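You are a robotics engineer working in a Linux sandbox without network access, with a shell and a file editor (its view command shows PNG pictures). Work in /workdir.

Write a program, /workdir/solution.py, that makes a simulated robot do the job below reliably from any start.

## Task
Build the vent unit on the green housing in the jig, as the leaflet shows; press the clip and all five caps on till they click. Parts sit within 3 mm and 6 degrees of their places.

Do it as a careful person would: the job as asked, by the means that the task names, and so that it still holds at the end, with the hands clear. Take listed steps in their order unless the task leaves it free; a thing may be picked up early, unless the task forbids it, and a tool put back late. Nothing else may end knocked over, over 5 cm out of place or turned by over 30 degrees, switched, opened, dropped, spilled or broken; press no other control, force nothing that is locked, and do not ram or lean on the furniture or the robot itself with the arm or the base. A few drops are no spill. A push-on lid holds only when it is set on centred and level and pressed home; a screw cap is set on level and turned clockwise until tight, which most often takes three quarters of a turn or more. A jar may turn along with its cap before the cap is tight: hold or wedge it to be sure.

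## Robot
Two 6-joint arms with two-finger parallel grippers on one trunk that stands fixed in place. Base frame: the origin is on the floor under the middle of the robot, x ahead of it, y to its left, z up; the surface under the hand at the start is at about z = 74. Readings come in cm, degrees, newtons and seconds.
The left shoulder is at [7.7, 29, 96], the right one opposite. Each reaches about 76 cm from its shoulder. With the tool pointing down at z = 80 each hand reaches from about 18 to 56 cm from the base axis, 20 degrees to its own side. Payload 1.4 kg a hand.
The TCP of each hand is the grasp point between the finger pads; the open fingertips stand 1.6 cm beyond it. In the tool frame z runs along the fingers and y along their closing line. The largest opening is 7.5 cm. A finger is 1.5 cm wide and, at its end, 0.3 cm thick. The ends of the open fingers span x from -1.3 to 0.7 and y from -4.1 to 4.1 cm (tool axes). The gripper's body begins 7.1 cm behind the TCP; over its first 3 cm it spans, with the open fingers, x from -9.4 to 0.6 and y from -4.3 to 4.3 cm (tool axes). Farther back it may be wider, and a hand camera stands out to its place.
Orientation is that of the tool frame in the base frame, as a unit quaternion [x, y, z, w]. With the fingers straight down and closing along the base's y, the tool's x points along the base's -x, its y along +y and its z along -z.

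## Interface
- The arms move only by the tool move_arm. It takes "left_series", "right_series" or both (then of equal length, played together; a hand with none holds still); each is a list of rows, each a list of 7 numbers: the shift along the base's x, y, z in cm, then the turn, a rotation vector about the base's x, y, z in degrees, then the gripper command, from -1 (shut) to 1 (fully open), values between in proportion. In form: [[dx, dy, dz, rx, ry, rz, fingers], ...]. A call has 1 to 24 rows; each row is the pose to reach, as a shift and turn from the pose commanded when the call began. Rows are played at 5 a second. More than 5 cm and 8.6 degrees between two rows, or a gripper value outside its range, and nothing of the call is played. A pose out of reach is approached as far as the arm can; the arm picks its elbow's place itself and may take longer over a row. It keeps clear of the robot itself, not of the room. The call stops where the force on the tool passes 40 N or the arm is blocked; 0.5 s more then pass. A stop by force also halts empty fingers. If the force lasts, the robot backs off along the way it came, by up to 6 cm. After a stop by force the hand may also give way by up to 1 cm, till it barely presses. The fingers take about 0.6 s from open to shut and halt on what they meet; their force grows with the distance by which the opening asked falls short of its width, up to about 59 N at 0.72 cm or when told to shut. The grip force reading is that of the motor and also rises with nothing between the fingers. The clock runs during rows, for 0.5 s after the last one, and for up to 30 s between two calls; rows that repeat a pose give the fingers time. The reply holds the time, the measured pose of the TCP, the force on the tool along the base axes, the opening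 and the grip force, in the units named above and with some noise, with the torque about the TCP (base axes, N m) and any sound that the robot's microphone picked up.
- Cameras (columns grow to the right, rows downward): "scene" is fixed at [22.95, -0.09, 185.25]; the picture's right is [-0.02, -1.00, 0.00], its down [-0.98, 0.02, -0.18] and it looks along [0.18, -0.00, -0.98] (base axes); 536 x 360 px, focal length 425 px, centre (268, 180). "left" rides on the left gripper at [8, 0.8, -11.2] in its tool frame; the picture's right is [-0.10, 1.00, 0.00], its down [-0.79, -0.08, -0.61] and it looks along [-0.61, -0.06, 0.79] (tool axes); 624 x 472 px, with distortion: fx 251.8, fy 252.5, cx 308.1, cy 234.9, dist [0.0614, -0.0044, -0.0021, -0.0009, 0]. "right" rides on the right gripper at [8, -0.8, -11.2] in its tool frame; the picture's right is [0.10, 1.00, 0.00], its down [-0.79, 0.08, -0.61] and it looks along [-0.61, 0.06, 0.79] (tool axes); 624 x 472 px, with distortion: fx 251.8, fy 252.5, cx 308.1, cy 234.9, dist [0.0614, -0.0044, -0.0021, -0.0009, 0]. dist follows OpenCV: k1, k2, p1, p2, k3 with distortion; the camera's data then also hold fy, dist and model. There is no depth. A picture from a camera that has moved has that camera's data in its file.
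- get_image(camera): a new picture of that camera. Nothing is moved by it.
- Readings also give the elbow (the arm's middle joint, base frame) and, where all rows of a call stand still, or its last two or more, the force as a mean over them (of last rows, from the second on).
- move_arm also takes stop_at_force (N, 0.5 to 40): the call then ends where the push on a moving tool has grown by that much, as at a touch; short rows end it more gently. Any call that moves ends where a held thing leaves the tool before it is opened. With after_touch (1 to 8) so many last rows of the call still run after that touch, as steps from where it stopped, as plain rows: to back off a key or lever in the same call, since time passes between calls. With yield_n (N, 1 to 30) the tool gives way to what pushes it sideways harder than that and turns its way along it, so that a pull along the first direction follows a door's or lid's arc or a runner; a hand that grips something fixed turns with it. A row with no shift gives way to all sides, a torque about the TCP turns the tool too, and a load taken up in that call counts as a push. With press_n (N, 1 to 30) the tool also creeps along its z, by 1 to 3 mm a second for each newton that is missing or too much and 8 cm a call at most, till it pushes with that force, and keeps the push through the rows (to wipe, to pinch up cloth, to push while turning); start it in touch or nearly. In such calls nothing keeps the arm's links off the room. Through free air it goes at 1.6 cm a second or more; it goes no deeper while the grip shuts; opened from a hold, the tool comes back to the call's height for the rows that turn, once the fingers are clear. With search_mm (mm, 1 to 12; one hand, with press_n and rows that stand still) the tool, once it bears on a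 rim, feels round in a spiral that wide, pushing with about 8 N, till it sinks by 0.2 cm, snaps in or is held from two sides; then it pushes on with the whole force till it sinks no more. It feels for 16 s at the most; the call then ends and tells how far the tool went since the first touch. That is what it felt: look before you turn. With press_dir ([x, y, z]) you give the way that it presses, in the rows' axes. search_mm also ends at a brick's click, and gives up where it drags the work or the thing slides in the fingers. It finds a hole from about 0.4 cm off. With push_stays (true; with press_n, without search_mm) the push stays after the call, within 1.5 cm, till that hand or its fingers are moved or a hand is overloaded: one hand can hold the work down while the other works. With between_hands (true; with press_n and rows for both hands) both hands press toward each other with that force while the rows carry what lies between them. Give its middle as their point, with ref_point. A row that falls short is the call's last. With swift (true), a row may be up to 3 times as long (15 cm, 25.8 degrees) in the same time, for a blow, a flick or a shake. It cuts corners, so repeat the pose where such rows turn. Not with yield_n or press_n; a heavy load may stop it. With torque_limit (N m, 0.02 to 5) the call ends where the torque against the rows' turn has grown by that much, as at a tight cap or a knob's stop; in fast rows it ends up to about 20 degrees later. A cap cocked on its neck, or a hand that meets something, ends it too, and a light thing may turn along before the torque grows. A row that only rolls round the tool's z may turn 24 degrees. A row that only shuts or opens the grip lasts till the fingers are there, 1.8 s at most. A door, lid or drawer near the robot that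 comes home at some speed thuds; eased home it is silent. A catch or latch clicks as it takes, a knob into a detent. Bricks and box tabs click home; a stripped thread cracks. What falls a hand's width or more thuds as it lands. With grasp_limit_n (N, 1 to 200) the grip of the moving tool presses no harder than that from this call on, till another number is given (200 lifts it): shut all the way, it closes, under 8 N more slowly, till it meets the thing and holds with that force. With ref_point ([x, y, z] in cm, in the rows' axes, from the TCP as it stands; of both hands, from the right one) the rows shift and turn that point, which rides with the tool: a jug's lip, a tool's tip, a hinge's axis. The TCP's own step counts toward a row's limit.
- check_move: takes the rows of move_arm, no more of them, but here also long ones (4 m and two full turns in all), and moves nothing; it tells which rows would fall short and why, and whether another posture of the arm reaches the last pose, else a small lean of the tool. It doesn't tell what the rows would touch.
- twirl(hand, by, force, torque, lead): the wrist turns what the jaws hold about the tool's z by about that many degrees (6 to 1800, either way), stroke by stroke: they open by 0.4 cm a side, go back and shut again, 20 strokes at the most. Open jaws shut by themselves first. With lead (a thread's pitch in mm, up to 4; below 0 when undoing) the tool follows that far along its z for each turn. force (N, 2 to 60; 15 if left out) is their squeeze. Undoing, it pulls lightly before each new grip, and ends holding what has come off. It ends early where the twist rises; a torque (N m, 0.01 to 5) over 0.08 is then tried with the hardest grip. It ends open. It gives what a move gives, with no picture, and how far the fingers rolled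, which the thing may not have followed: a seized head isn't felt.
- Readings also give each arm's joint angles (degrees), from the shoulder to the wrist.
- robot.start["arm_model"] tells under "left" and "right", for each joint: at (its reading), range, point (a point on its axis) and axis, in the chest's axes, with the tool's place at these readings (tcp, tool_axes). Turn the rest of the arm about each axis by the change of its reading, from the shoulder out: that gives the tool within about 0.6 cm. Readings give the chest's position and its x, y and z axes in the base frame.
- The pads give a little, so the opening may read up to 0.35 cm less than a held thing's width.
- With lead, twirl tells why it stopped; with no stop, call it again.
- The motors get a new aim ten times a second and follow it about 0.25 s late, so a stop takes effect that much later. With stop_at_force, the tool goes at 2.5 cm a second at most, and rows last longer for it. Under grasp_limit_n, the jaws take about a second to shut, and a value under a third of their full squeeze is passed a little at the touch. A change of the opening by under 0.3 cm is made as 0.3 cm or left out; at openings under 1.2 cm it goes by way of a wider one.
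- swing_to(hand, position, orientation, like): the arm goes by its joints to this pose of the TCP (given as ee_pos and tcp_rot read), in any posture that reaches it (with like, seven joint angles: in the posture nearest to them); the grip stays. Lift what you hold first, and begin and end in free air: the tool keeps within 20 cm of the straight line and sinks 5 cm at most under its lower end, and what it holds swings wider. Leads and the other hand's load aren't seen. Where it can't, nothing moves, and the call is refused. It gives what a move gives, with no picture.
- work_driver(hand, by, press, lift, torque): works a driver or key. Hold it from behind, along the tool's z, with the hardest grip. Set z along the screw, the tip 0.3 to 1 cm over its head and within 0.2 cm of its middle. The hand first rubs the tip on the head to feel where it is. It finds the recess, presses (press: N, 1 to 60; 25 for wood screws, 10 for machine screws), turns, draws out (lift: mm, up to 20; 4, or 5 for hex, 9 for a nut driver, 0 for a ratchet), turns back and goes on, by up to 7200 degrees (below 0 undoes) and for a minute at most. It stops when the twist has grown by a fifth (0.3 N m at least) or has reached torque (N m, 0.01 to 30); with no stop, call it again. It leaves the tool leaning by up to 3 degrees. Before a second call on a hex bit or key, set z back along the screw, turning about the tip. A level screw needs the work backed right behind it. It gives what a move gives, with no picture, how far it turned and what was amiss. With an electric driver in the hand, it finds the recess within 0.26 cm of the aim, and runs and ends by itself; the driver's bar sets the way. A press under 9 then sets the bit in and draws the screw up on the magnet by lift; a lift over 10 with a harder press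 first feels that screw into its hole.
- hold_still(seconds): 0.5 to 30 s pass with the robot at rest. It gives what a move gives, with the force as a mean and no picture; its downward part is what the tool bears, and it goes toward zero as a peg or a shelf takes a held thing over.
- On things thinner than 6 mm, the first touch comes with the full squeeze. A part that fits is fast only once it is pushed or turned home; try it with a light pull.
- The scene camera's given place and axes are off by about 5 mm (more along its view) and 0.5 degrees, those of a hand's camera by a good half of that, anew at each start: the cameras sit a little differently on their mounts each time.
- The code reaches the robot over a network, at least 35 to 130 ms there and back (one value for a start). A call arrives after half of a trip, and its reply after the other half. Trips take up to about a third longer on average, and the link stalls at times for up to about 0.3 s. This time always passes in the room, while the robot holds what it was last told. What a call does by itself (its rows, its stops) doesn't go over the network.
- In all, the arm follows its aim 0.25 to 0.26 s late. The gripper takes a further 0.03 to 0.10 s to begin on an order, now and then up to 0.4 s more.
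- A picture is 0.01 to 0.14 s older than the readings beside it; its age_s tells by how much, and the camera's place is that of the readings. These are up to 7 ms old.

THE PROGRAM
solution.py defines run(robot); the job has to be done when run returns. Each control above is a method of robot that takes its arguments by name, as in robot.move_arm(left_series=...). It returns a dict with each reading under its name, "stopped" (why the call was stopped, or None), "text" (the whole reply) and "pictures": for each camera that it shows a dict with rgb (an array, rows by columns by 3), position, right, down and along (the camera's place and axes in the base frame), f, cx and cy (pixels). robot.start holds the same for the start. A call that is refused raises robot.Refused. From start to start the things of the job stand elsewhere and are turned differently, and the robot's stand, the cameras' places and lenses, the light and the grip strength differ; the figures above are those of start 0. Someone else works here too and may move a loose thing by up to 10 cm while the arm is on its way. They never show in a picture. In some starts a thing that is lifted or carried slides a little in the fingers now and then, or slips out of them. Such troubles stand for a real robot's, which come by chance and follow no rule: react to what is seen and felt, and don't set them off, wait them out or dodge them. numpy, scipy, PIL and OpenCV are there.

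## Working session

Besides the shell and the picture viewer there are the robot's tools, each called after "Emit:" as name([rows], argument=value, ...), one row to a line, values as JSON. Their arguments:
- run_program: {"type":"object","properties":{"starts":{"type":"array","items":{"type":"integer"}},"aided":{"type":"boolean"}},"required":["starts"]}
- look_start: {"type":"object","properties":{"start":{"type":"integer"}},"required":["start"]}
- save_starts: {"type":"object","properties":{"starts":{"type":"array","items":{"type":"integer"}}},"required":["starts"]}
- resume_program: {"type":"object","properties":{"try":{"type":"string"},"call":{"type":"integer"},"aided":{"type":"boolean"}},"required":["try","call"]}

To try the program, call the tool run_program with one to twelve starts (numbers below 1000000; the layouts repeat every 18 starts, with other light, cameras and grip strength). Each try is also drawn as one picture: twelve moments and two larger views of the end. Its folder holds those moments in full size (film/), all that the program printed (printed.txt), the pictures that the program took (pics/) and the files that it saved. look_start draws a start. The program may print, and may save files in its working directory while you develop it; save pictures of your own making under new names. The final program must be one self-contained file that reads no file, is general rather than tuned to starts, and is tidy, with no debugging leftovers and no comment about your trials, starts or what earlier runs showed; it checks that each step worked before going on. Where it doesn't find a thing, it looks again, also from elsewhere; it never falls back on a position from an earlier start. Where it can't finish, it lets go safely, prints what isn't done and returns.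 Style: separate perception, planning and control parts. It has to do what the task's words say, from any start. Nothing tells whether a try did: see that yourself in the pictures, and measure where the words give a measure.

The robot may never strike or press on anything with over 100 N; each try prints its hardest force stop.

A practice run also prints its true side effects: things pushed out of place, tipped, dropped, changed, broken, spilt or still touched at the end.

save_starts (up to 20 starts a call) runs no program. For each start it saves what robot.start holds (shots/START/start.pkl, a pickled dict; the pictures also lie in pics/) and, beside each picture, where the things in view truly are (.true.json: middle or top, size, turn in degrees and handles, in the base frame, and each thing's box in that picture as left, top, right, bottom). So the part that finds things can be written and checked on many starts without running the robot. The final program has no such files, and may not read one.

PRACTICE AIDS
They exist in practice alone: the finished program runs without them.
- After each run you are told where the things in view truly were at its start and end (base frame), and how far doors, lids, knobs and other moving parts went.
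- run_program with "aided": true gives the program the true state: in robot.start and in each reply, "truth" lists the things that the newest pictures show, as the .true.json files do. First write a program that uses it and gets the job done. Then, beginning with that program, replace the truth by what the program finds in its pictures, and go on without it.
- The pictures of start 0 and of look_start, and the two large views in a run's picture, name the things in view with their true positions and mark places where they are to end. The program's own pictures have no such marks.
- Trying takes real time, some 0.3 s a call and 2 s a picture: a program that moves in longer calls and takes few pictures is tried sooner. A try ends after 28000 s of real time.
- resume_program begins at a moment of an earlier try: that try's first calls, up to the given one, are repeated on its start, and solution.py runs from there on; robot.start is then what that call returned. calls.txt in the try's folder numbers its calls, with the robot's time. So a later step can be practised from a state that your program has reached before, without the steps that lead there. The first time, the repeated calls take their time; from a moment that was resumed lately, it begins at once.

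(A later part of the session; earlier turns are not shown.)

```bash
cd /workdir && wc -l src/*.py && cat src/a_geom.py src/b_shapes.py
```

```text
  246 src/a_geom.py
  189 src/b_shapes.py
  237 src/c_vision.py
  246 src/c_wfind.py
  128 src/d_kinematics.py
  220 src/e_plan.py
  159 src/f_control.py
  278 src/g_job.py
 1703 total
"""Builds the vent unit on the housing in the jig with a two-armed robot.

Lengths are in cm and angles in degrees.  Poses are 4 x 4 matrices.  The file has these parts:
geometry, shapes of the things, perception, planning, control, and the job itself.
"""
import itertools
from collections import namedtuple
from functools import cached_property, lru_cache
from operator import attrgetter

import cv2
import numpy as np
from scipy.linalg import block_diag, eigh
from scipy.ndimage import gaussian_filter1d, map_coordinates, maximum_filter1d
from scipy.spatial import ConvexHull
from scipy.spatial.transform import Rotation

# ======================================================================================
# Geometry
# ======================================================================================

UP = np.array([0.0, 0.0, 1.0])


def unit(v):
    v = np.asarray(v, float)
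    return v / np.maximum(np.linalg.norm(v, axis=-1, keepdims=True), 1e-12)


def turn(rotvec):
    """Rotation matrix of a rotation vector in degrees."""
    return cv2.Rodrigues(np.radians(np.asarray(rotvec, float)))[0]


def turn_of(matrix):
    """Rotation vector, in degrees, of a rotation matrix."""
    return Rotation.from_matrix(matrix[:3, :3]).as_rotvec(degrees=True)


def pose(place=(0, 0, 0), axes=None):
    T = np.eye(4)
    T[:3, 3] = place
    if axes is not None:
        T[:3, :3] = axes
    return T


def flat_pose(place, yaw=0.0):
    return pose(place, turn([0, 0, yaw]))


def inverse(T):
    return pose(-T[:3, :3].T @ T[:3, 3], T[:3, :3].T)


def apply(T, points):
    """Many points moved by one pose, or one point moved by many poses."""
    return np.asarray(points, float) @ np.swapaxes(T[..., :3, :3], -1, -2) + T[..., :3, 3]


def shifted(T, shift):
    return pose(T[:3, 3] + shift, T[:3, :3])


def nudged(T, step):
    """T moved by a step of six numbers (shift, turn) in its own axes."""
    return T @ pose(step[:3], turn(step[3:]))


def step_between(A, B):
    """The step for which nudged(A, step) is B."""
    D = inverse(A) @ B
    return np.r_[D[:3, 3], turn_of(D)]


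def heading_of(vector):
    return np.degrees(np.arctan2(vector[..., 1], vector[..., 0]))


def yaw_of(T):
    return heading_of(T[:3, 0])


def tilt_of(T):
    return np.degrees(np.arccos(np.clip(T[2, 2], -1, 1)))


def wrap(angle, period=360.0):
    return (angle + period / 2) % period - period / 2


class Block:
    """A convex solid with flat faces."""

    def __init__(self, corners, stuff):
        self.stuff = stuff
        self.corners = np.asarray(corners, float)
        hull = ConvexHull(self.corners)
        planes = hull.equations
        first = np.argmax(planes[:, :3] @ planes[:, :3].T > 0.99999, axis=1)
        self.planes = planes[np.unique(first)]
        edges = {}
        for k, (triangle, others) in enumerate(zip(hull.simplices, hull.neighbors)):
            for corner, other in zip(triangle, others):
                if first[k] != first[other]:
                    edges[tuple(sorted(set(triangle) - {corner}))] = (planes[k, :3], planes[other, :3])
        self.edges = [(self.corners[a], self.corners[b], faces) for (a, b), faces in sorted(edges.items())]


def box(x, y, z, stuff, yaw=0):
    return Block(np.array(list(itertools.product(x, y, z))) @ turn([0, 0, yaw]).T, stuff)


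Drum = namedtuple("Drum", "x y radius bottom top stuff")


class Shape:
    """A rigid thing made of blocks and upright drums, with points along its edges.

    A solid whose stuff is ANY only hides what is behind it.
    """

    def __init__(self, solids, spacing=0.25, fewest=0):
        self.solids = solids
        self.blocks = [s for s in solids if isinstance(s, Block)]
        self.drums = [s for s in solids if isinstance(s, Drum)]
        self.stuff = np.array([s.stuff for s in self.blocks + self.drums])
        most = max([len(b.planes) for b in self.blocks], default=1)
        self.planes = np.array([np.resize(b.planes, (most, 4)) for b in self.blocks], np.float32)
        self.rounds = np.array([d[:5] for d in self.drums], float).reshape(-1, 5)
        self.spacing = spacing
        rows = []
        for block in self.blocks:
            for a, b, faces in block.edges:
                rows += [np.r_[a + t * (b - a), unit(b - a), faces[0], faces[1]]
                         for t in self._fractions(np.linalg.norm(b - a), fewest * (np.linalg.norm(b - a) > 0.3))]
        for drum in self.drums:
            for angle in 2 * np.pi * self._fractions(max(2 * np.pi * drum.radius, 12 * spacing)):
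                out = np.array([np.cos(angle), np.sin(angle), 0])
                for z, end in ((drum.bottom, -UP), (drum.top, UP)):
                    if end[2] > 0 or drum.top - drum.bottom > 0.1:
                        rows.append(np.r_[drum.radius * out + [drum.x, drum.y, z], -out[1], out[0], 0, out, end])
        self.rows = np.array(rows)
        corners = [b.corners for b in self.blocks]
        corners += [[(x - r, y - r, bottom), (x + r, y + r, top)] for x, y, r, bottom, top in self.rounds]
        self.low, self.high = np.vstack(corners).min(0), np.vstack(corners).max(0)

    def _fractions(self, length, fewest=0):
        count = max(int(length / self.spacing + 0.37), fewest)
        return (np.arange(count) + 0.5) / max(count, 1)

    def outline(self, eye):
        """Points on the edges and outlines that face the eye, and the directions of these edges."""
        sight = eye - self.rows[:, :3]
        facing = ((sight * self.rows[:, 6:9]).sum(1) > 0) | ((sight * self.rows[:, 9:]).sum(1) > 0)
        points, ways = [self.rows[:, :3]], [self.rows[:, 3:6]]
        for x, y, radius, bottom, top in self.rounds:
            heights = bottom + (top - bottom) * self._fractions(top - bottom)
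            toward = np.arctan2(eye[1] - y, eye[0] - x)
            spread = np.arccos(min(radius / np.hypot(eye[0] - x, eye[1] - y), 1.0))
            for angle in (toward - spread, toward + spread):
                foot = [x + radius * np.cos(angle), y + radius * np.sin(angle), 0]
                points.append(foot + heights[:, None] * UP)
                ways.append(np.tile(UP, (len(heights), 1)))
        points, ways = np.vstack(points), np.vstack(ways)
        return points, ways, np.r_[facing, np.ones(len(points) - len(facing), bool)]

    def cast(self, eye, rays):
        """For each ray: how far it goes to this shape, what stuff it meets and the normal there."""
        depth, stuff, normal = np.full(len(rays), np.inf), np.zeros(len(rays), int), np.zeros((len(rays), 3))
        with np.errstate(divide="ignore", invalid="ignore"):
            ends = (np.array([self.low, self.high]) - eye)[:, None] / rays
            near = np.flatnonzero(ends.min(0).max(1) <= ends.max(0).min(1))
            if not len(near):
                return depth, stuff, normal
            rays = rays[near]
            hits = [hit(eye, rays) for hit, solids in ((self._hit_blocks, self.blocks), (self._hit_drums, self.drums))
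                    if solids]
        reach, normals = np.hstack([h[0] for h in hits]), np.hstack([h[1] for h in hits])
        each, first = np.arange(len(rays)), reach.argmin(1)
        depth[near], stuff[near], normal[near] = reach[each, first], self.stuff[first], normals[each, first]
        return depth, stuff, normal

    def _hit_blocks(self, eye, rays):
        normals = self.planes[..., :3]
        slope = np.einsum("bpk,rk->prb", normals, rays.astype(np.float32), optimize=True)
        t = -(normals @ eye + self.planes[..., 3]).T[:, None].astype(np.float32) / slope
        entries = np.where(slope < 0, t, -np.inf)
        enter, leave = entries.max(0), np.where(slope >= 0, t, np.inf).min(0)
        reach = np.where((enter < leave) & (enter > 0), enter, np.inf)
        return reach, normals[np.arange(len(normals)), entries.argmax(0)]

    def _hit_drums(self, eye, rays):
        x, y, radius, bottom, top = self.rounds.T
        ox, oy, dx, dy, dz = eye[0] - x, eye[1] - y, rays[:, :1], rays[:, 1:2], rays[:, 2:]
        a, b = dx * dx + dy * dy, ox * dx + oy * dy
        root = np.sqrt(b * b - a * (ox * ox + oy * oy - radius * radius))
        t_low, t_high = (bottom - eye[2]) / dz, (top - eye[2]) / dz
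        wall, lid = (-b - root) / a, np.minimum(t_low, t_high)
        enter, leave = np.maximum(wall, lid), np.minimum((-b + root) / a, np.maximum(t_low, t_high))
        reach = np.where((enter < leave) & (enter > 0), enter, np.inf)
        side = np.stack([(ox + wall * dx) / radius, (oy + wall * dy) / radius, 0 * wall], -1)
        return reach, np.where((wall > lid)[..., None], side, -np.sign(dz)[..., None] * UP)


def cast(things, eye, rays):
    """Casts rays at (shape, pose) pairs: depth, stuff, normal and the index of what each ray meets."""
    depth, stuff = np.full(len(rays), 1e4), np.zeros(len(rays), int)
    normal, index = np.zeros((len(rays), 3)), np.full(len(rays), -1)
    for k, (shape, T) in enumerate(things):
        d, s, n = shape.cast(apply(inverse(T), eye), rays @ T[:3, :3])
        first = d < depth
        depth[first], stuff[first], normal[first], index[first] = d[first], s[first], n[first] @ T[:3, :3].T, k
    return depth, stuff, normal, index


class Lens:
    """Maps between points in a camera's axes and its pixels."""

    def __init__(self, data):
        self.height, self.width = data["rgb"].shape[:2]
        self.focal = np.array([data["f"], data.get("fy", data["f"])], float)
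        self.centre = np.array([data["cx"], data["cy"]], float) - 0.5
        self.k1, self.k2, self.p1, self.p2, self.k3 = data.get("dist", np.zeros(5))

    def _distort(self, xy):
        x, y = xy[..., 0], xy[..., 1]
        r2 = np.minimum(x * x + y * y, 4.0)
        gain = 1 + r2 * (self.k1 + r2 * (self.k2 + r2 * self.k3))
        return np.stack([x * gain + 2 * self.p1 * x * y + self.p2 * (r2 + 2 * x * x),
                         y * gain + 2 * self.p2 * x * y + self.p1 * (r2 + 2 * y * y)], -1)

    def project(self, points):
        return self._distort(points[..., :2] / np.maximum(points[..., 2:], 0.01)) * self.focal + self.centre

    def rays(self, pixels):
        wanted = (np.asarray(pixels, float) - self.centre) / self.focal
        xy = wanted.copy()
        for _ in range(8):
            xy += 0.85 * (wanted - self._distort(xy))
        return unit(np.concatenate([xy, np.ones_like(xy[..., :1])], -1))

    def shows(self, pixels, margin=0):
        return np.all((pixels >= margin) & (pixels <= np.array([self.width, self.height]) - 1 - margin), -1)


# ======================================================================================
# Shapes of the things.  Each stands on z = 0 of its own axes.
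# ======================================================================================

ANY, TABLE, GREEN, METAL, DARK, SLATE, WHITE, YELLOW, BRASS, ORANGE, BLUE, PLEATS, STEEL, HOLE = range(14)
QUARTERS = (0, 90, 180, 270)

PLATE, FLOOR, POST_TOP, PIN_TOP, SPINDLE_TOP = 9.445, 1.18, 3.61, 6.0, 4.3
PIN_PLACES = [(x, y) for x in (5.6, -5.6) for y in (-5.6, 5.6)]
SLOT_DISTANCE = 6.3
RACK_TOP, RACK_SLOTS = 1.2, (-6.75, -2.25, 2.25, 6.75)


def square(half, bottom, top, stuff):
    return box((-half, half), (-half, half), (bottom, top), stuff)


def jig_solids():
    solids = [square(PLATE, 0, 0.8, METAL), square(7, 0.8, 1.16, GREEN), Drum(0, 0, 0.3, 1.16, 4.25, STEEL)]
    solids += [Drum(x, y, 0.29, POST_TOP, 5.93, GREEN) for x, y in PIN_PLACES]
    for yaw in QUARTERS:
        solids.append(box((4.26, 7), (4.26, 7), (1.16, POST_TOP), GREEN, yaw))
        for side in (-1, 1):
            solids.append(box((7.07, 8.06), (side * 4.04, side * 6.59), (0.8, 1.99), DARK, yaw))
            solids += [box(rib, (side * 3.7, side * 4.26), (1.16, POST_TOP), GREEN, yaw)
                       for rib in ((5.71, 5.93), (6.67, 7))]
    return solids


def rack_solids():
    rails = [box((-2.5, 2.5), (y + side * 0.35, y + side * 0.69), (1.12, 2.3), DARK)
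             for y in RACK_SLOTS for side in (-1, 1)]
    return rails + [box((-3.5, 3.5), (-8.88, 8.88), (0, 1.12), DARK)]


def hole(x, y, radius, height):
    return Drum(x, y, radius, height, height + 0.005, HOLE)


def stack(stuff, *steps):
    """Drums on top of each other, each given by its radius and its top."""
    bottoms = [0] + [top for _, top in steps]
    return [Drum(0, 0, radius, bottom, top, stuff) for (radius, top), bottom in zip(steps, bottoms)]


def cover_solids():
    corners = [(sx * x, sy * y, z) for sx in (-1, 1) for sy in (-1, 1) for x, y in ((7, 6.66), (6.66, 7))
               for z in (0, 0.26)]
    return ([Block(corners, GREEN), Drum(0, 0, 1.3, 0.26, 2.06, GREEN), hole(0, 0, 0.89, 2.06)]
            + [hole(x, y, 0.375, 0.26) for x, y in PIN_PLACES])


class Kind:
    """A kind of part: its shape, and how it is held.

    width is the size between the fingers, tips the height of the fingertips over its underside, squeeze the
    grip in newtons, period the turn after which it looks the same (0 if it is round), and clicks tells whether
    it has to be pressed on.
    """

    def __init__(self, name, count, stuff, solids, width, tips, squeeze, period=0, clicks=False):
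        self.name, self.count, self.stuff = name, count, stuff
        self.width, self.tips, self.squeeze, self.period, self.clicks = width, tips, squeeze, period, clicks
        self.shape = Shape(solids, 0.25 if period else 0.15, 8)
        self.radius, self.height = self.shape.high[0], self.shape.high[2]
        self.small = self.radius < 2


BUSH = Kind("brass bush", 1, BRASS, stack(BRASS, (1.0, 0.26), (0.59, 2.48)) + [hole(0, 0, 0.32, 2.48)],
            width=1.2, tips=1.1, squeeze=30)
FAN = Kind("fan wheel", 1, SLATE,
           stack(SLATE, (4.2, 0.19), (1.19, 2.18)) + [hole(0, 0, 0.64, 2.18), Drum(0, 0, 3.9, 0.3, 1.0, ANY)],
           width=2.4, tips=0.9, squeeze=30)
CLIP = Kind("spindle clip", 1, YELLOW, stack(YELLOW, (0.9, 0.8), (0.78, 0.93)),
            width=1.8, tips=0.25, squeeze=35, clicks=True)
FILTER = Kind("filter", 4, BLUE,
              [box((-4.2, 4.2), (-0.25, 0.25), (0, 3.5), BLUE), box((-3.7, 3.7), (-0.255, 0.255), (0.6, 3.09), PLEATS)],
              width=0.5, tips=2.0, squeeze=50, period=180)
DAMPER = Kind("rubber damper", 4, DARK, stack(DARK, (0.9, 1.2)) + [hole(0, 0, 0.42, 1.2)],
              width=1.8, tips=0.3, squeeze=12)
COVER = Kind("cover", 1, GREEN, cover_solids(), width=2.6, tips=0.7, squeeze=40, period=90)
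CAP = Kind("corner cap", 4, WHITE, stack(WHITE, (0.8, 1.22), (0.68, 1.37)),
           width=1.6, tips=0.5, squeeze=35, clicks=True)
DUST_CAP = Kind("dust cap", 1, ORANGE, stack(ORANGE, (1.7, 1.33), (1.58, 1.47)),
                width=3.4, tips=0.4, squeeze=35, clicks=True)
KINDS = (BUSH, FAN, CLIP, FILTER, DAMPER, COVER, CAP, DUST_CAP)

# Where a part goes, and the height of its underside when it first meets what guides it there.
Seat = namedtuple("Seat", "kind pose entry")
SEATS = ([Seat(BUSH, pose([0, 0, FLOOR]), SPINDLE_TOP), Seat(FAN, pose([0, 0, 1.43]), 3.66),
          Seat(CLIP, pose([0, 0, 3.7]), SPINDLE_TOP)]
         + [Seat(FILTER, flat_pose([0, 0, 0], yaw) @ pose([0, SLOT_DISTANCE, FLOOR]), POST_TOP)
            for yaw in (-90, 180, 0, 90)]
         + [Seat(DAMPER, pose([x, y, POST_TOP]), PIN_TOP) for x, y in PIN_PLACES]
         + [Seat(COVER, pose([0, 0, 4.81]), PIN_TOP)]
         + [Seat(CAP, pose([x, y, 5.07]), PIN_TOP) for x, y in PIN_PLACES]
         + [Seat(DUST_CAP, pose([0, 0, 5.7]), 6.87)])

JIG = Shape(jig_solids())
RACK = Shape(rack_solids())
TABLE_TOP = Shape([square(200, -2, -1, TABLE)], 100)

# Sections through a finger in the tool's axes: z, front x, back x, inner y and outer y.
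FINGER_SECTIONS = ((1.6, 0.54, -0.67, 0.0, 0.28), (-0.87, 0.48, -2.63, 0.0, 0.76), (-2.8, 0.52, -4.78, 0.2, 1.49),
                   (-4.3, 0.52, -6.1, 0.2, 2.13), (-5.15, 0.52, -9.3, 0.2, 2.45))
TIP, TIP_FRONT = FINGER_SECTIONS[0][:2]
WIDEST = 7.5
CAMERA_BODY = Block([(x, y, z) for y in (-2, 2) for x, z in
                     ((8.85, -10.55), (10.1, -12.3), (8.45, -13.6), (0, -12.6), (0, -11.5))], ANY)


def hand_shape(opening):
    return _hand_shape(round(opening * 50) / 50)


@lru_cache(maxsize=None)
def _hand_shape(opening):
    solids = []
    for side in (-1, 1):
        rings = [[(x, side * (opening / 2 + y), z) for x in (front, back) for y in (inner, outer)]
                 for z, front, back, inner, outer in FINGER_SECTIONS]
        solids += [Block(a + b, SLATE) for a, b in zip(rings, rings[1:])]
    half = max(4.5, opening / 2 + 2.7)
    body = [box((-9.5, 0.8), (-half, half), (-9.5, -5.0), ANY), box((-8, 0.5), (-4, 4), (-20, -9.5), ANY)]
    return Shape(solids + body, 0.2)


class Part:
    """One part, and where it is believed to be."""

    def __init__(self, kind, place, score=0.0):
        self.kind, self.pose, self.score = kind, place, score

    def thing(self):
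        return self.kind.shape, self.pose


class Load(Part):
    """A part in a hand; its pose is in the tool's axes.

    The hinge lies between the pads, with its y along the closing line and its z up the part.  The slip is the
    step about the hinge by which the part has moved since it was taken.
    """

    def __init__(self, kind, held):
        super().__init__(kind, held)
        up = held[:3, 2]
        ahead = unit(np.cross([0, 1, 0], up))
        self.hinge = pose([0, 0, TIP - 0.4], np.array([ahead, np.cross(up, ahead), up]).T)
        self.taken, self.slip = held, np.zeros(6)

    def move_hinge(self, moved):
        self.slip, self.pose = step_between(self.hinge, moved), moved @ inverse(self.hinge) @ self.taken


class Bench:
    """All that is known of the things, in the jig's axes, whose origin is on the table under the spindle."""

    def __init__(self):
        self.loose, self.fitted = [], []
        self.rack = None
        self.walls, self.off_table = np.zeros((0, 3)), np.zeros((0, 2))

    def is_table(self, point, radius):
        return np.linalg.norm(self.off_table - point[:2], axis=1).min(initial=np.inf) > radius

    def is_open_table(self, point):
        """Whether a point is over the table, and over neither the jig nor the rack."""
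        on_rack = self.rack is not None and np.all(np.abs(apply(inverse(self.rack), point))[:2] < RACK.high[:2] + 0.4)
        return np.abs(point[:2]).max() > PLATE + 0.4 and not on_rack

    def unit_things(self, without=None):
        return [(JIG, np.eye(4))] + [part.thing() for part in self.fitted if part is not without]

    def table_things(self, without=None):
        things = [part.thing() for part in self.loose if part is not without]
        return things + ([] if self.rack is None else [(RACK, self.rack)])

    def things(self, without=None):
        return self.unit_things(without) + self.table_things(without)

    def loose_of(self, kind):
        return [part for part in self.loose if part.kind is kind]

    def missing(self):
        known = [part.kind for part in self.loose + self.fitted]
        return [kind for kind in KINDS if known.count(kind) < kind.count]
```

```bash
cd /workdir && cat src/c_vision.py
```

```text
# ======================================================================================
# Perception: pictures, edges and fits
# ======================================================================================

GAMMA = 2.2
SWELL = 0.3
TABLE_TINT = np.array([-0.18, 0.14])
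# For each stuff, the ranges of log(red / green), log(blue / green) and brightness (the table's is 1).
LOOKS = {
    ANY: ((-9, 9), (-9, 9), (0.001, 99)),
    TABLE: ((-0.32, -0.09), (0.06, 0.26), (0.4, 1.9)),
    GREEN: ((-0.55, -0.09), (-0.75, -0.17), (0.25, 3.0)),
    METAL: ((-0.06, 0.14), (-0.15, 0.06), (0.65, 4.0)),
    DARK: ((-0.2, 0.25), (-0.25, 0.2), (0.001, 0.6)),
    SLATE: ((-0.2, 0.2), (-0.22, 0.12), (0.03, 1.0)),
    WHITE: ((-0.05, 0.15), (-0.17, 0.05), (0.85, 4.0)),
    YELLOW: ((0.05, 0.35), (-3.0, -0.6), (0.5, 3.0)),
    BRASS: ((0.1, 0.6), (-2.5, -0.4), (0.15, 3.0)),
    ORANGE: ((0.55, 1.5), (-2.0, -0.4), (0.2, 2.0)),
    BLUE: ((-1.5, -0.38), (0.28, 0.8), (0.15, 1.6)),
    PLEATS: ((-0.12, 0.2), (-0.25, 0.08), (0.15, 2.0)),
    STEEL: ((-0.25, 0.15), (-0.35, 0.1), (0.4, 3.0)),
    HOLE: ((-9, 9), (-9, 9), (0.001, 1.2)),
}
LOOK_RANGES = np.array([[a, b, np.log(light)] for _, (a, b, light) in sorted(LOOKS.items())], np.float32)
LOOK_MARGINS = np.array([0.04, 0.04, 0.15], np.float32)


def tint_of(rgb):
    logs = np.log(np.maximum(rgb, 0) + 4)
    return np.stack([logs[..., 0] - logs[..., 1], logs[..., 2] - logs[..., 1], logs[..., 1]], -1)


class Picture:
    """A camera's picture, with its colours measured against those of the table."""

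    def __init__(self, data):
        self.lens = Lens(data)
        self.rgb = data["rgb"].astype(np.float32)
        axes = Rotation.from_matrix(np.array([data["right"], data["down"], data["along"]]).T).as_matrix()
        self.given = pose(data["position"], axes)
        self.maps = {}
        self.smooth = cv2.GaussianBlur(self.rgb, (0, 0), 0.7)
        tint = tint_of(cv2.resize(self.rgb, None, fx=0.25, fy=0.25, interpolation=cv2.INTER_AREA)).reshape(-1, 3)
        table = tint[(np.abs(tint[:, :2] - TABLE_TINT).max(1) < 0.1) & (tint[:, 2] > np.log(50))]
        self.balance = np.zeros(3, np.float32) + [0, 0, np.log(100)]
        if len(table) > 100:
            self.balance = np.median(table, 0) - np.r_[TABLE_TINT, 0]

    def likeness(self, rgb, stuff):
        """From 0 to 1: how well colours go with a stuff."""
        tint, ranges = tint_of(rgb) - self.balance, LOOK_RANGES[stuff]
        beyond = np.maximum(np.maximum(ranges[..., 0] - tint, tint - ranges[..., 1]), 0) / LOOK_MARGINS
        return np.exp(-0.5 * (beyond ** 2).sum(-1))

    def map_of(self, stuff):
        if stuff not in self.maps:
            self.maps[stuff] = self.likeness(self.smooth, stuff).astype(np.float32)
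        return self.maps[stuff]

    def grid(self, step):
        """Rays through every so many pixels, as rows and columns."""
        rows, columns = np.mgrid[0:self.lens.height:step, 0:self.lens.width:step]
        return self.lens.rays(np.stack([columns, rows], -1))

    def hidden_by(self, things, step=4):
        """Which pixels these things cover, with a small margin."""
        rays = self.grid(step)
        hit = cast(things, np.zeros(3), rays.reshape(-1, 3))[3].reshape(rays.shape[:2]) >= 0
        hit = np.kron(hit, np.ones((step, step))).astype(np.uint8)[:self.lens.height, :self.lens.width]
        return cv2.dilate(hit, np.ones((step + 1, step + 1), np.uint8), anchor=(0, 0)) > 0

    def colours(self, pixels):
        pixels = np.asarray(pixels, np.float32)
        rows = pixels.reshape(len(pixels), -1, 2)
        found = cv2.remap(self.rgb, rows[..., 0], rows[..., 1], cv2.INTER_CUBIC, borderMode=cv2.BORDER_REPLICATE)
        return found.reshape(pixels.shape[:-1] + (3,))


class Edges:
    """Edge points that a picture ought to show of some things, and where it has them.

    Things are (shape, pose) pairs in the camera's axes; the others hide them or stand behind them.
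    """

    STEP = 0.5
    SIDE = 2.0

    def __init__(self, picture, things, others):
        self.picture = picture
        lens, scene, eye = picture.lens, things + others, np.zeros(3)
        points, ways, ids = [], [], []
        for shape, T in things:
            p, w, facing = shape.outline(inverse(T)[:3, 3])
            points.append(apply(T, p[facing]))
            ways.append(w[facing] @ T[:3, :3].T)
            ids.append(np.flatnonzero(facing))
        points, ways, ids = np.vstack(points), np.vstack(ways), np.concatenate(ids)
        pixels, distance = lens.project(points), np.linalg.norm(points, axis=1)
        along = lens.project(points + 0.01 * ways) - pixels
        keep = (points[:, 2] > 2) & lens.shows(pixels, 5) & (np.linalg.norm(along, axis=1) * points[:, 2] > 0.6)
        keep[keep] = cast(scene, eye, unit(points[keep]))[0] > distance[keep] - 0.12
        points, pixels, along, distance, ids = points[keep], pixels[keep], unit(along[keep]), distance[keep], ids[keep]
        across = np.stack([-along[:, 1], along[:, 0]], 1)
        probes = lens.rays(pixels + np.array([-2.4, -0.5, 0.5, 2.4])[:, None, None] * across).reshape(-1, 3)
        depth, stuff, normal, index = (a.reshape((4, len(points)) + a.shape[1:]) for a in cast(scene, eye, probes))

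        def alike(a, b, cosine):
            return (stuff[a] == stuff[b]) & (((normal[a] * normal[b]).sum(1) > cosine) | (stuff[a] == ANY))

        own = (index >= 0) & (index < len(things)) & (np.abs(depth - distance) < 0.6)
        keep = own[1:3].any(0) & ~(own & (stuff == ANY)).any(0) & (depth.min(0) > distance - 1.5)
        clean = alike(0, 1, 0.3) & alike(2, 3, 0.3)
        border = (stuff[1] != stuff[2]) & (stuff[0] == stuff[1]) & (stuff[2] == stuff[3])
        keep &= border | (clean & ~alike(1, 2, 0.8))
        self.trust = np.where(border & clean, 1.0, 0.4)[keep]
        self.points, self.across, self.ids = points[keep], across[keep], ids[keep]
        self.stuffs, self.outward = stuff[1:3, keep], (1.0 * own[1] - own[2])[keep]
        self.pixels, self.quality, self.weights = pixels[keep], 0 * self.trust, 0 * self.trust

    def search(self, motion, reach):
        """Looks across each edge, up to reach pixels from where this motion puts it."""
        if not len(self.points):
            return
        start = self.picture.lens.project(apply(motion, self.points))
        side = int(self.SIDE / self.STEP)
        count = int(np.ceil(reach / self.STEP)) + side + 2
        offsets = np.arange(-count, count + 1) * self.STEP
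        line = start[:, None] + offsets[:, None] * self.across[:, None]
        along = self.across[:, None, ::-1] * [1, -1]
        profile = sum(self.picture.colours(line + k * along) for k in (-1, 0, 1)) / 3
        before, after, offsets = profile[:, :-2 * side], profile[:, 2 * side:], offsets[side:-side]
        light = np.maximum(profile, 1) ** GAMMA
        slope = gaussian_filter1d(light, 1.3, axis=1, order=1)[:, side:-side] / self.STEP
        sharpness = np.maximum((slope * unit(light[:, 2 * side:] - light[:, :-2 * side])).sum(-1), 0)
        strength = sharpness / (GAMMA * np.maximum((before + after).mean(-1) / 2, 20) ** (GAMMA - 1))
        like_before, like_after = (
            maximum_filter1d(self.picture.likeness(profile, stuff[:, None]), 4, axis=1, origin=origin)
            for stuff, origin in zip(self.stuffs, (1, -2)))
        fitting = (0.03 + like_before[:, :-2 * side]) * (0.03 + like_after[:, 2 * side:])
        peak = (sharpness[:, 1:-1] >= sharpness[:, :-2]) & (sharpness[:, 1:-1] > sharpness[:, 2:])
        quality = (strength ** 2 / (strength ** 2 + 7 ** 2) * np.sqrt(fitting))[:, 1:-1] * peak
        best = (quality * np.exp(-0.5 * (offsets[1:-1] / reach) ** 2)).argmax(1)
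        each = np.arange(len(best))
        left, middle, right = (sharpness[each, best + k] for k in range(3))
        shift = np.clip(0.5 * (left - right) / np.minimum(left - 2 * middle + right, -1e-6), -0.5, 0.5)
        self.pixels = start + (offsets[best + 1] + shift * self.STEP)[:, None] * self.across
        self.quality = quality[each, best] * self.picture.lens.shows(self.pixels, 3)
        self.weights = self.quality * self.trust

    def misses(self, motion, swell=0.0):
        """By how many pixels the edges, moved and with their outlines swollen, miss those found."""
        pixels = self.picture.lens.project(apply(motion, self.points))
        return ((pixels - self.pixels) * self.across).sum(1) + swell * self.outward

    def borne_out(self, swell):
        return (np.abs(self.misses(np.eye(4), swell)) < 1) & (self.quality > 0.25)

    def support(self, swell):
        """The share of the edges between different stuffs that the picture bears out, in the worst direction."""
        plain = (self.stuffs[0] != self.stuffs[1]) & (self.stuffs != HOLE).all(0)
        ways, good = self.across[plain], self.borne_out(swell)[plain]
        return float(eigh(ways.T @ (ways * good[:, None]), ways.T @ ways + 0.2 * np.eye(2), eigvals_only=True)[0])


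def robust_fit(misses, weights, start, prior, scale, rounds=4):
    """Minimises weighted misses, discounting those beyond scale, with a prior information matrix about zero.

    Returns the solution and its information matrix.
    """
    x = np.array(start, float)
    for _ in range(rounds):
        r = misses(x)
        J = np.stack([(misses(x + 1e-3 * e) - r) / 1e-3 for e in np.eye(len(x))], 1)
        w = weights / (1 + (r / scale) ** 2) ** 2 / max(scale, 1.0) ** 2
        information = J.T @ (J * w[:, None]) + prior
        x -= np.linalg.solve(information, J.T @ (w * r) + prior @ x)
    return x, information


def information_of(*spread):
    return np.diag(1 / np.square(np.array(spread, float)))


# The score is the share of all edges, faint ones too, that are borne out.
Fit = namedtuple("Fit", "pose information support score edges")


def fit_edges(picture, pivot, things, others, prior, reach, start=np.zeros(6)):
    """Moves things together, about a pivot, till their edges lie on those in the picture.

    All poses are in the camera's axes.  The prior is the information on the pivot's step beforehand.
    The fit holds the pivot's new pose.  As blur makes things look bigger or smaller, their swell is fitted too.
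    """
    step, prior, back = np.r_[start, 0], block_diag(prior, SWELL ** -2), inverse(pivot)
    for k, r in enumerate([r for r in (16, 11, 8, 5, 3.5) if r <= reach] + [2.5, 1.5]):
        if k == 0 or r in (8, 2.5):
            drawn = nudged(pivot, step[:6])
            edges = Edges(picture, [(shape, drawn @ back @ T) for shape, T in things], others)

        def motion(x, undo=inverse(drawn)):
            return nudged(pivot, x[:6]) @ undo

        edges.search(motion(step), r)
        step, information = robust_fit(lambda x: edges.misses(motion(x), x[6]), edges.weights, step, prior, 0.55 * r)
    edges.points = apply(motion(step), edges.points)
    information = np.linalg.inv(np.linalg.inv(information)[:6, :6])
    score = edges.borne_out(step[6]).sum() / max(len(edges.points), 12)
    return Fit(nudged(pivot, step[:6]), information, edges.support(step[6]), score, edges)


def seen_from(camera, things):
    back = inverse(camera)
    return [(shape, back @ T) for shape, T in things]


def rough_turn(picture, things, others, span):
    """The turn about the camera, up to span degrees, that lays the colours of the jig best on the picture."""
    rays = picture.grid(5).reshape(-1, 3)
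    stuff = cast(things, np.zeros(3), rays)[1]
    free = ~picture.hidden_by(others)[::5, ::5]
    green, table = (cv2.GaussianBlur(picture.map_of(s), (0, 0), 2)[::5, ::5] for s in (GREEN, TABLE))
    marks = [(rays[chosen][::1 + chosen.sum() // 300], chosen.sum() * free * scores) for chosen, scores in
             ((stuff == GREEN, 2 * green - 1), ((stuff == METAL) | (stuff == DARK), 0.6 - 1.2 * (green + table)))
             if chosen.any()]
    best = np.zeros(3)
    for size, count in ((2.5, int(np.ceil(span / 2.5))), (1.0, 1), (0.4, 1)):
        options = best + size * np.array(list(itertools.product(range(-count, count + 1), repeat=3)))
        turns = Rotation.from_rotvec(options, degrees=True).as_matrix().transpose(0, 2, 1)
        total = np.zeros(len(options))
        for some, scores in marks:
            pixels = picture.lens.project(some @ turns) / 5
            total += map_coordinates(scores, [pixels[..., 1], pixels[..., 0]], order=1).mean(1)
        best = options[total.argmax()]
    return np.r_[0, 0, 0, best]
```

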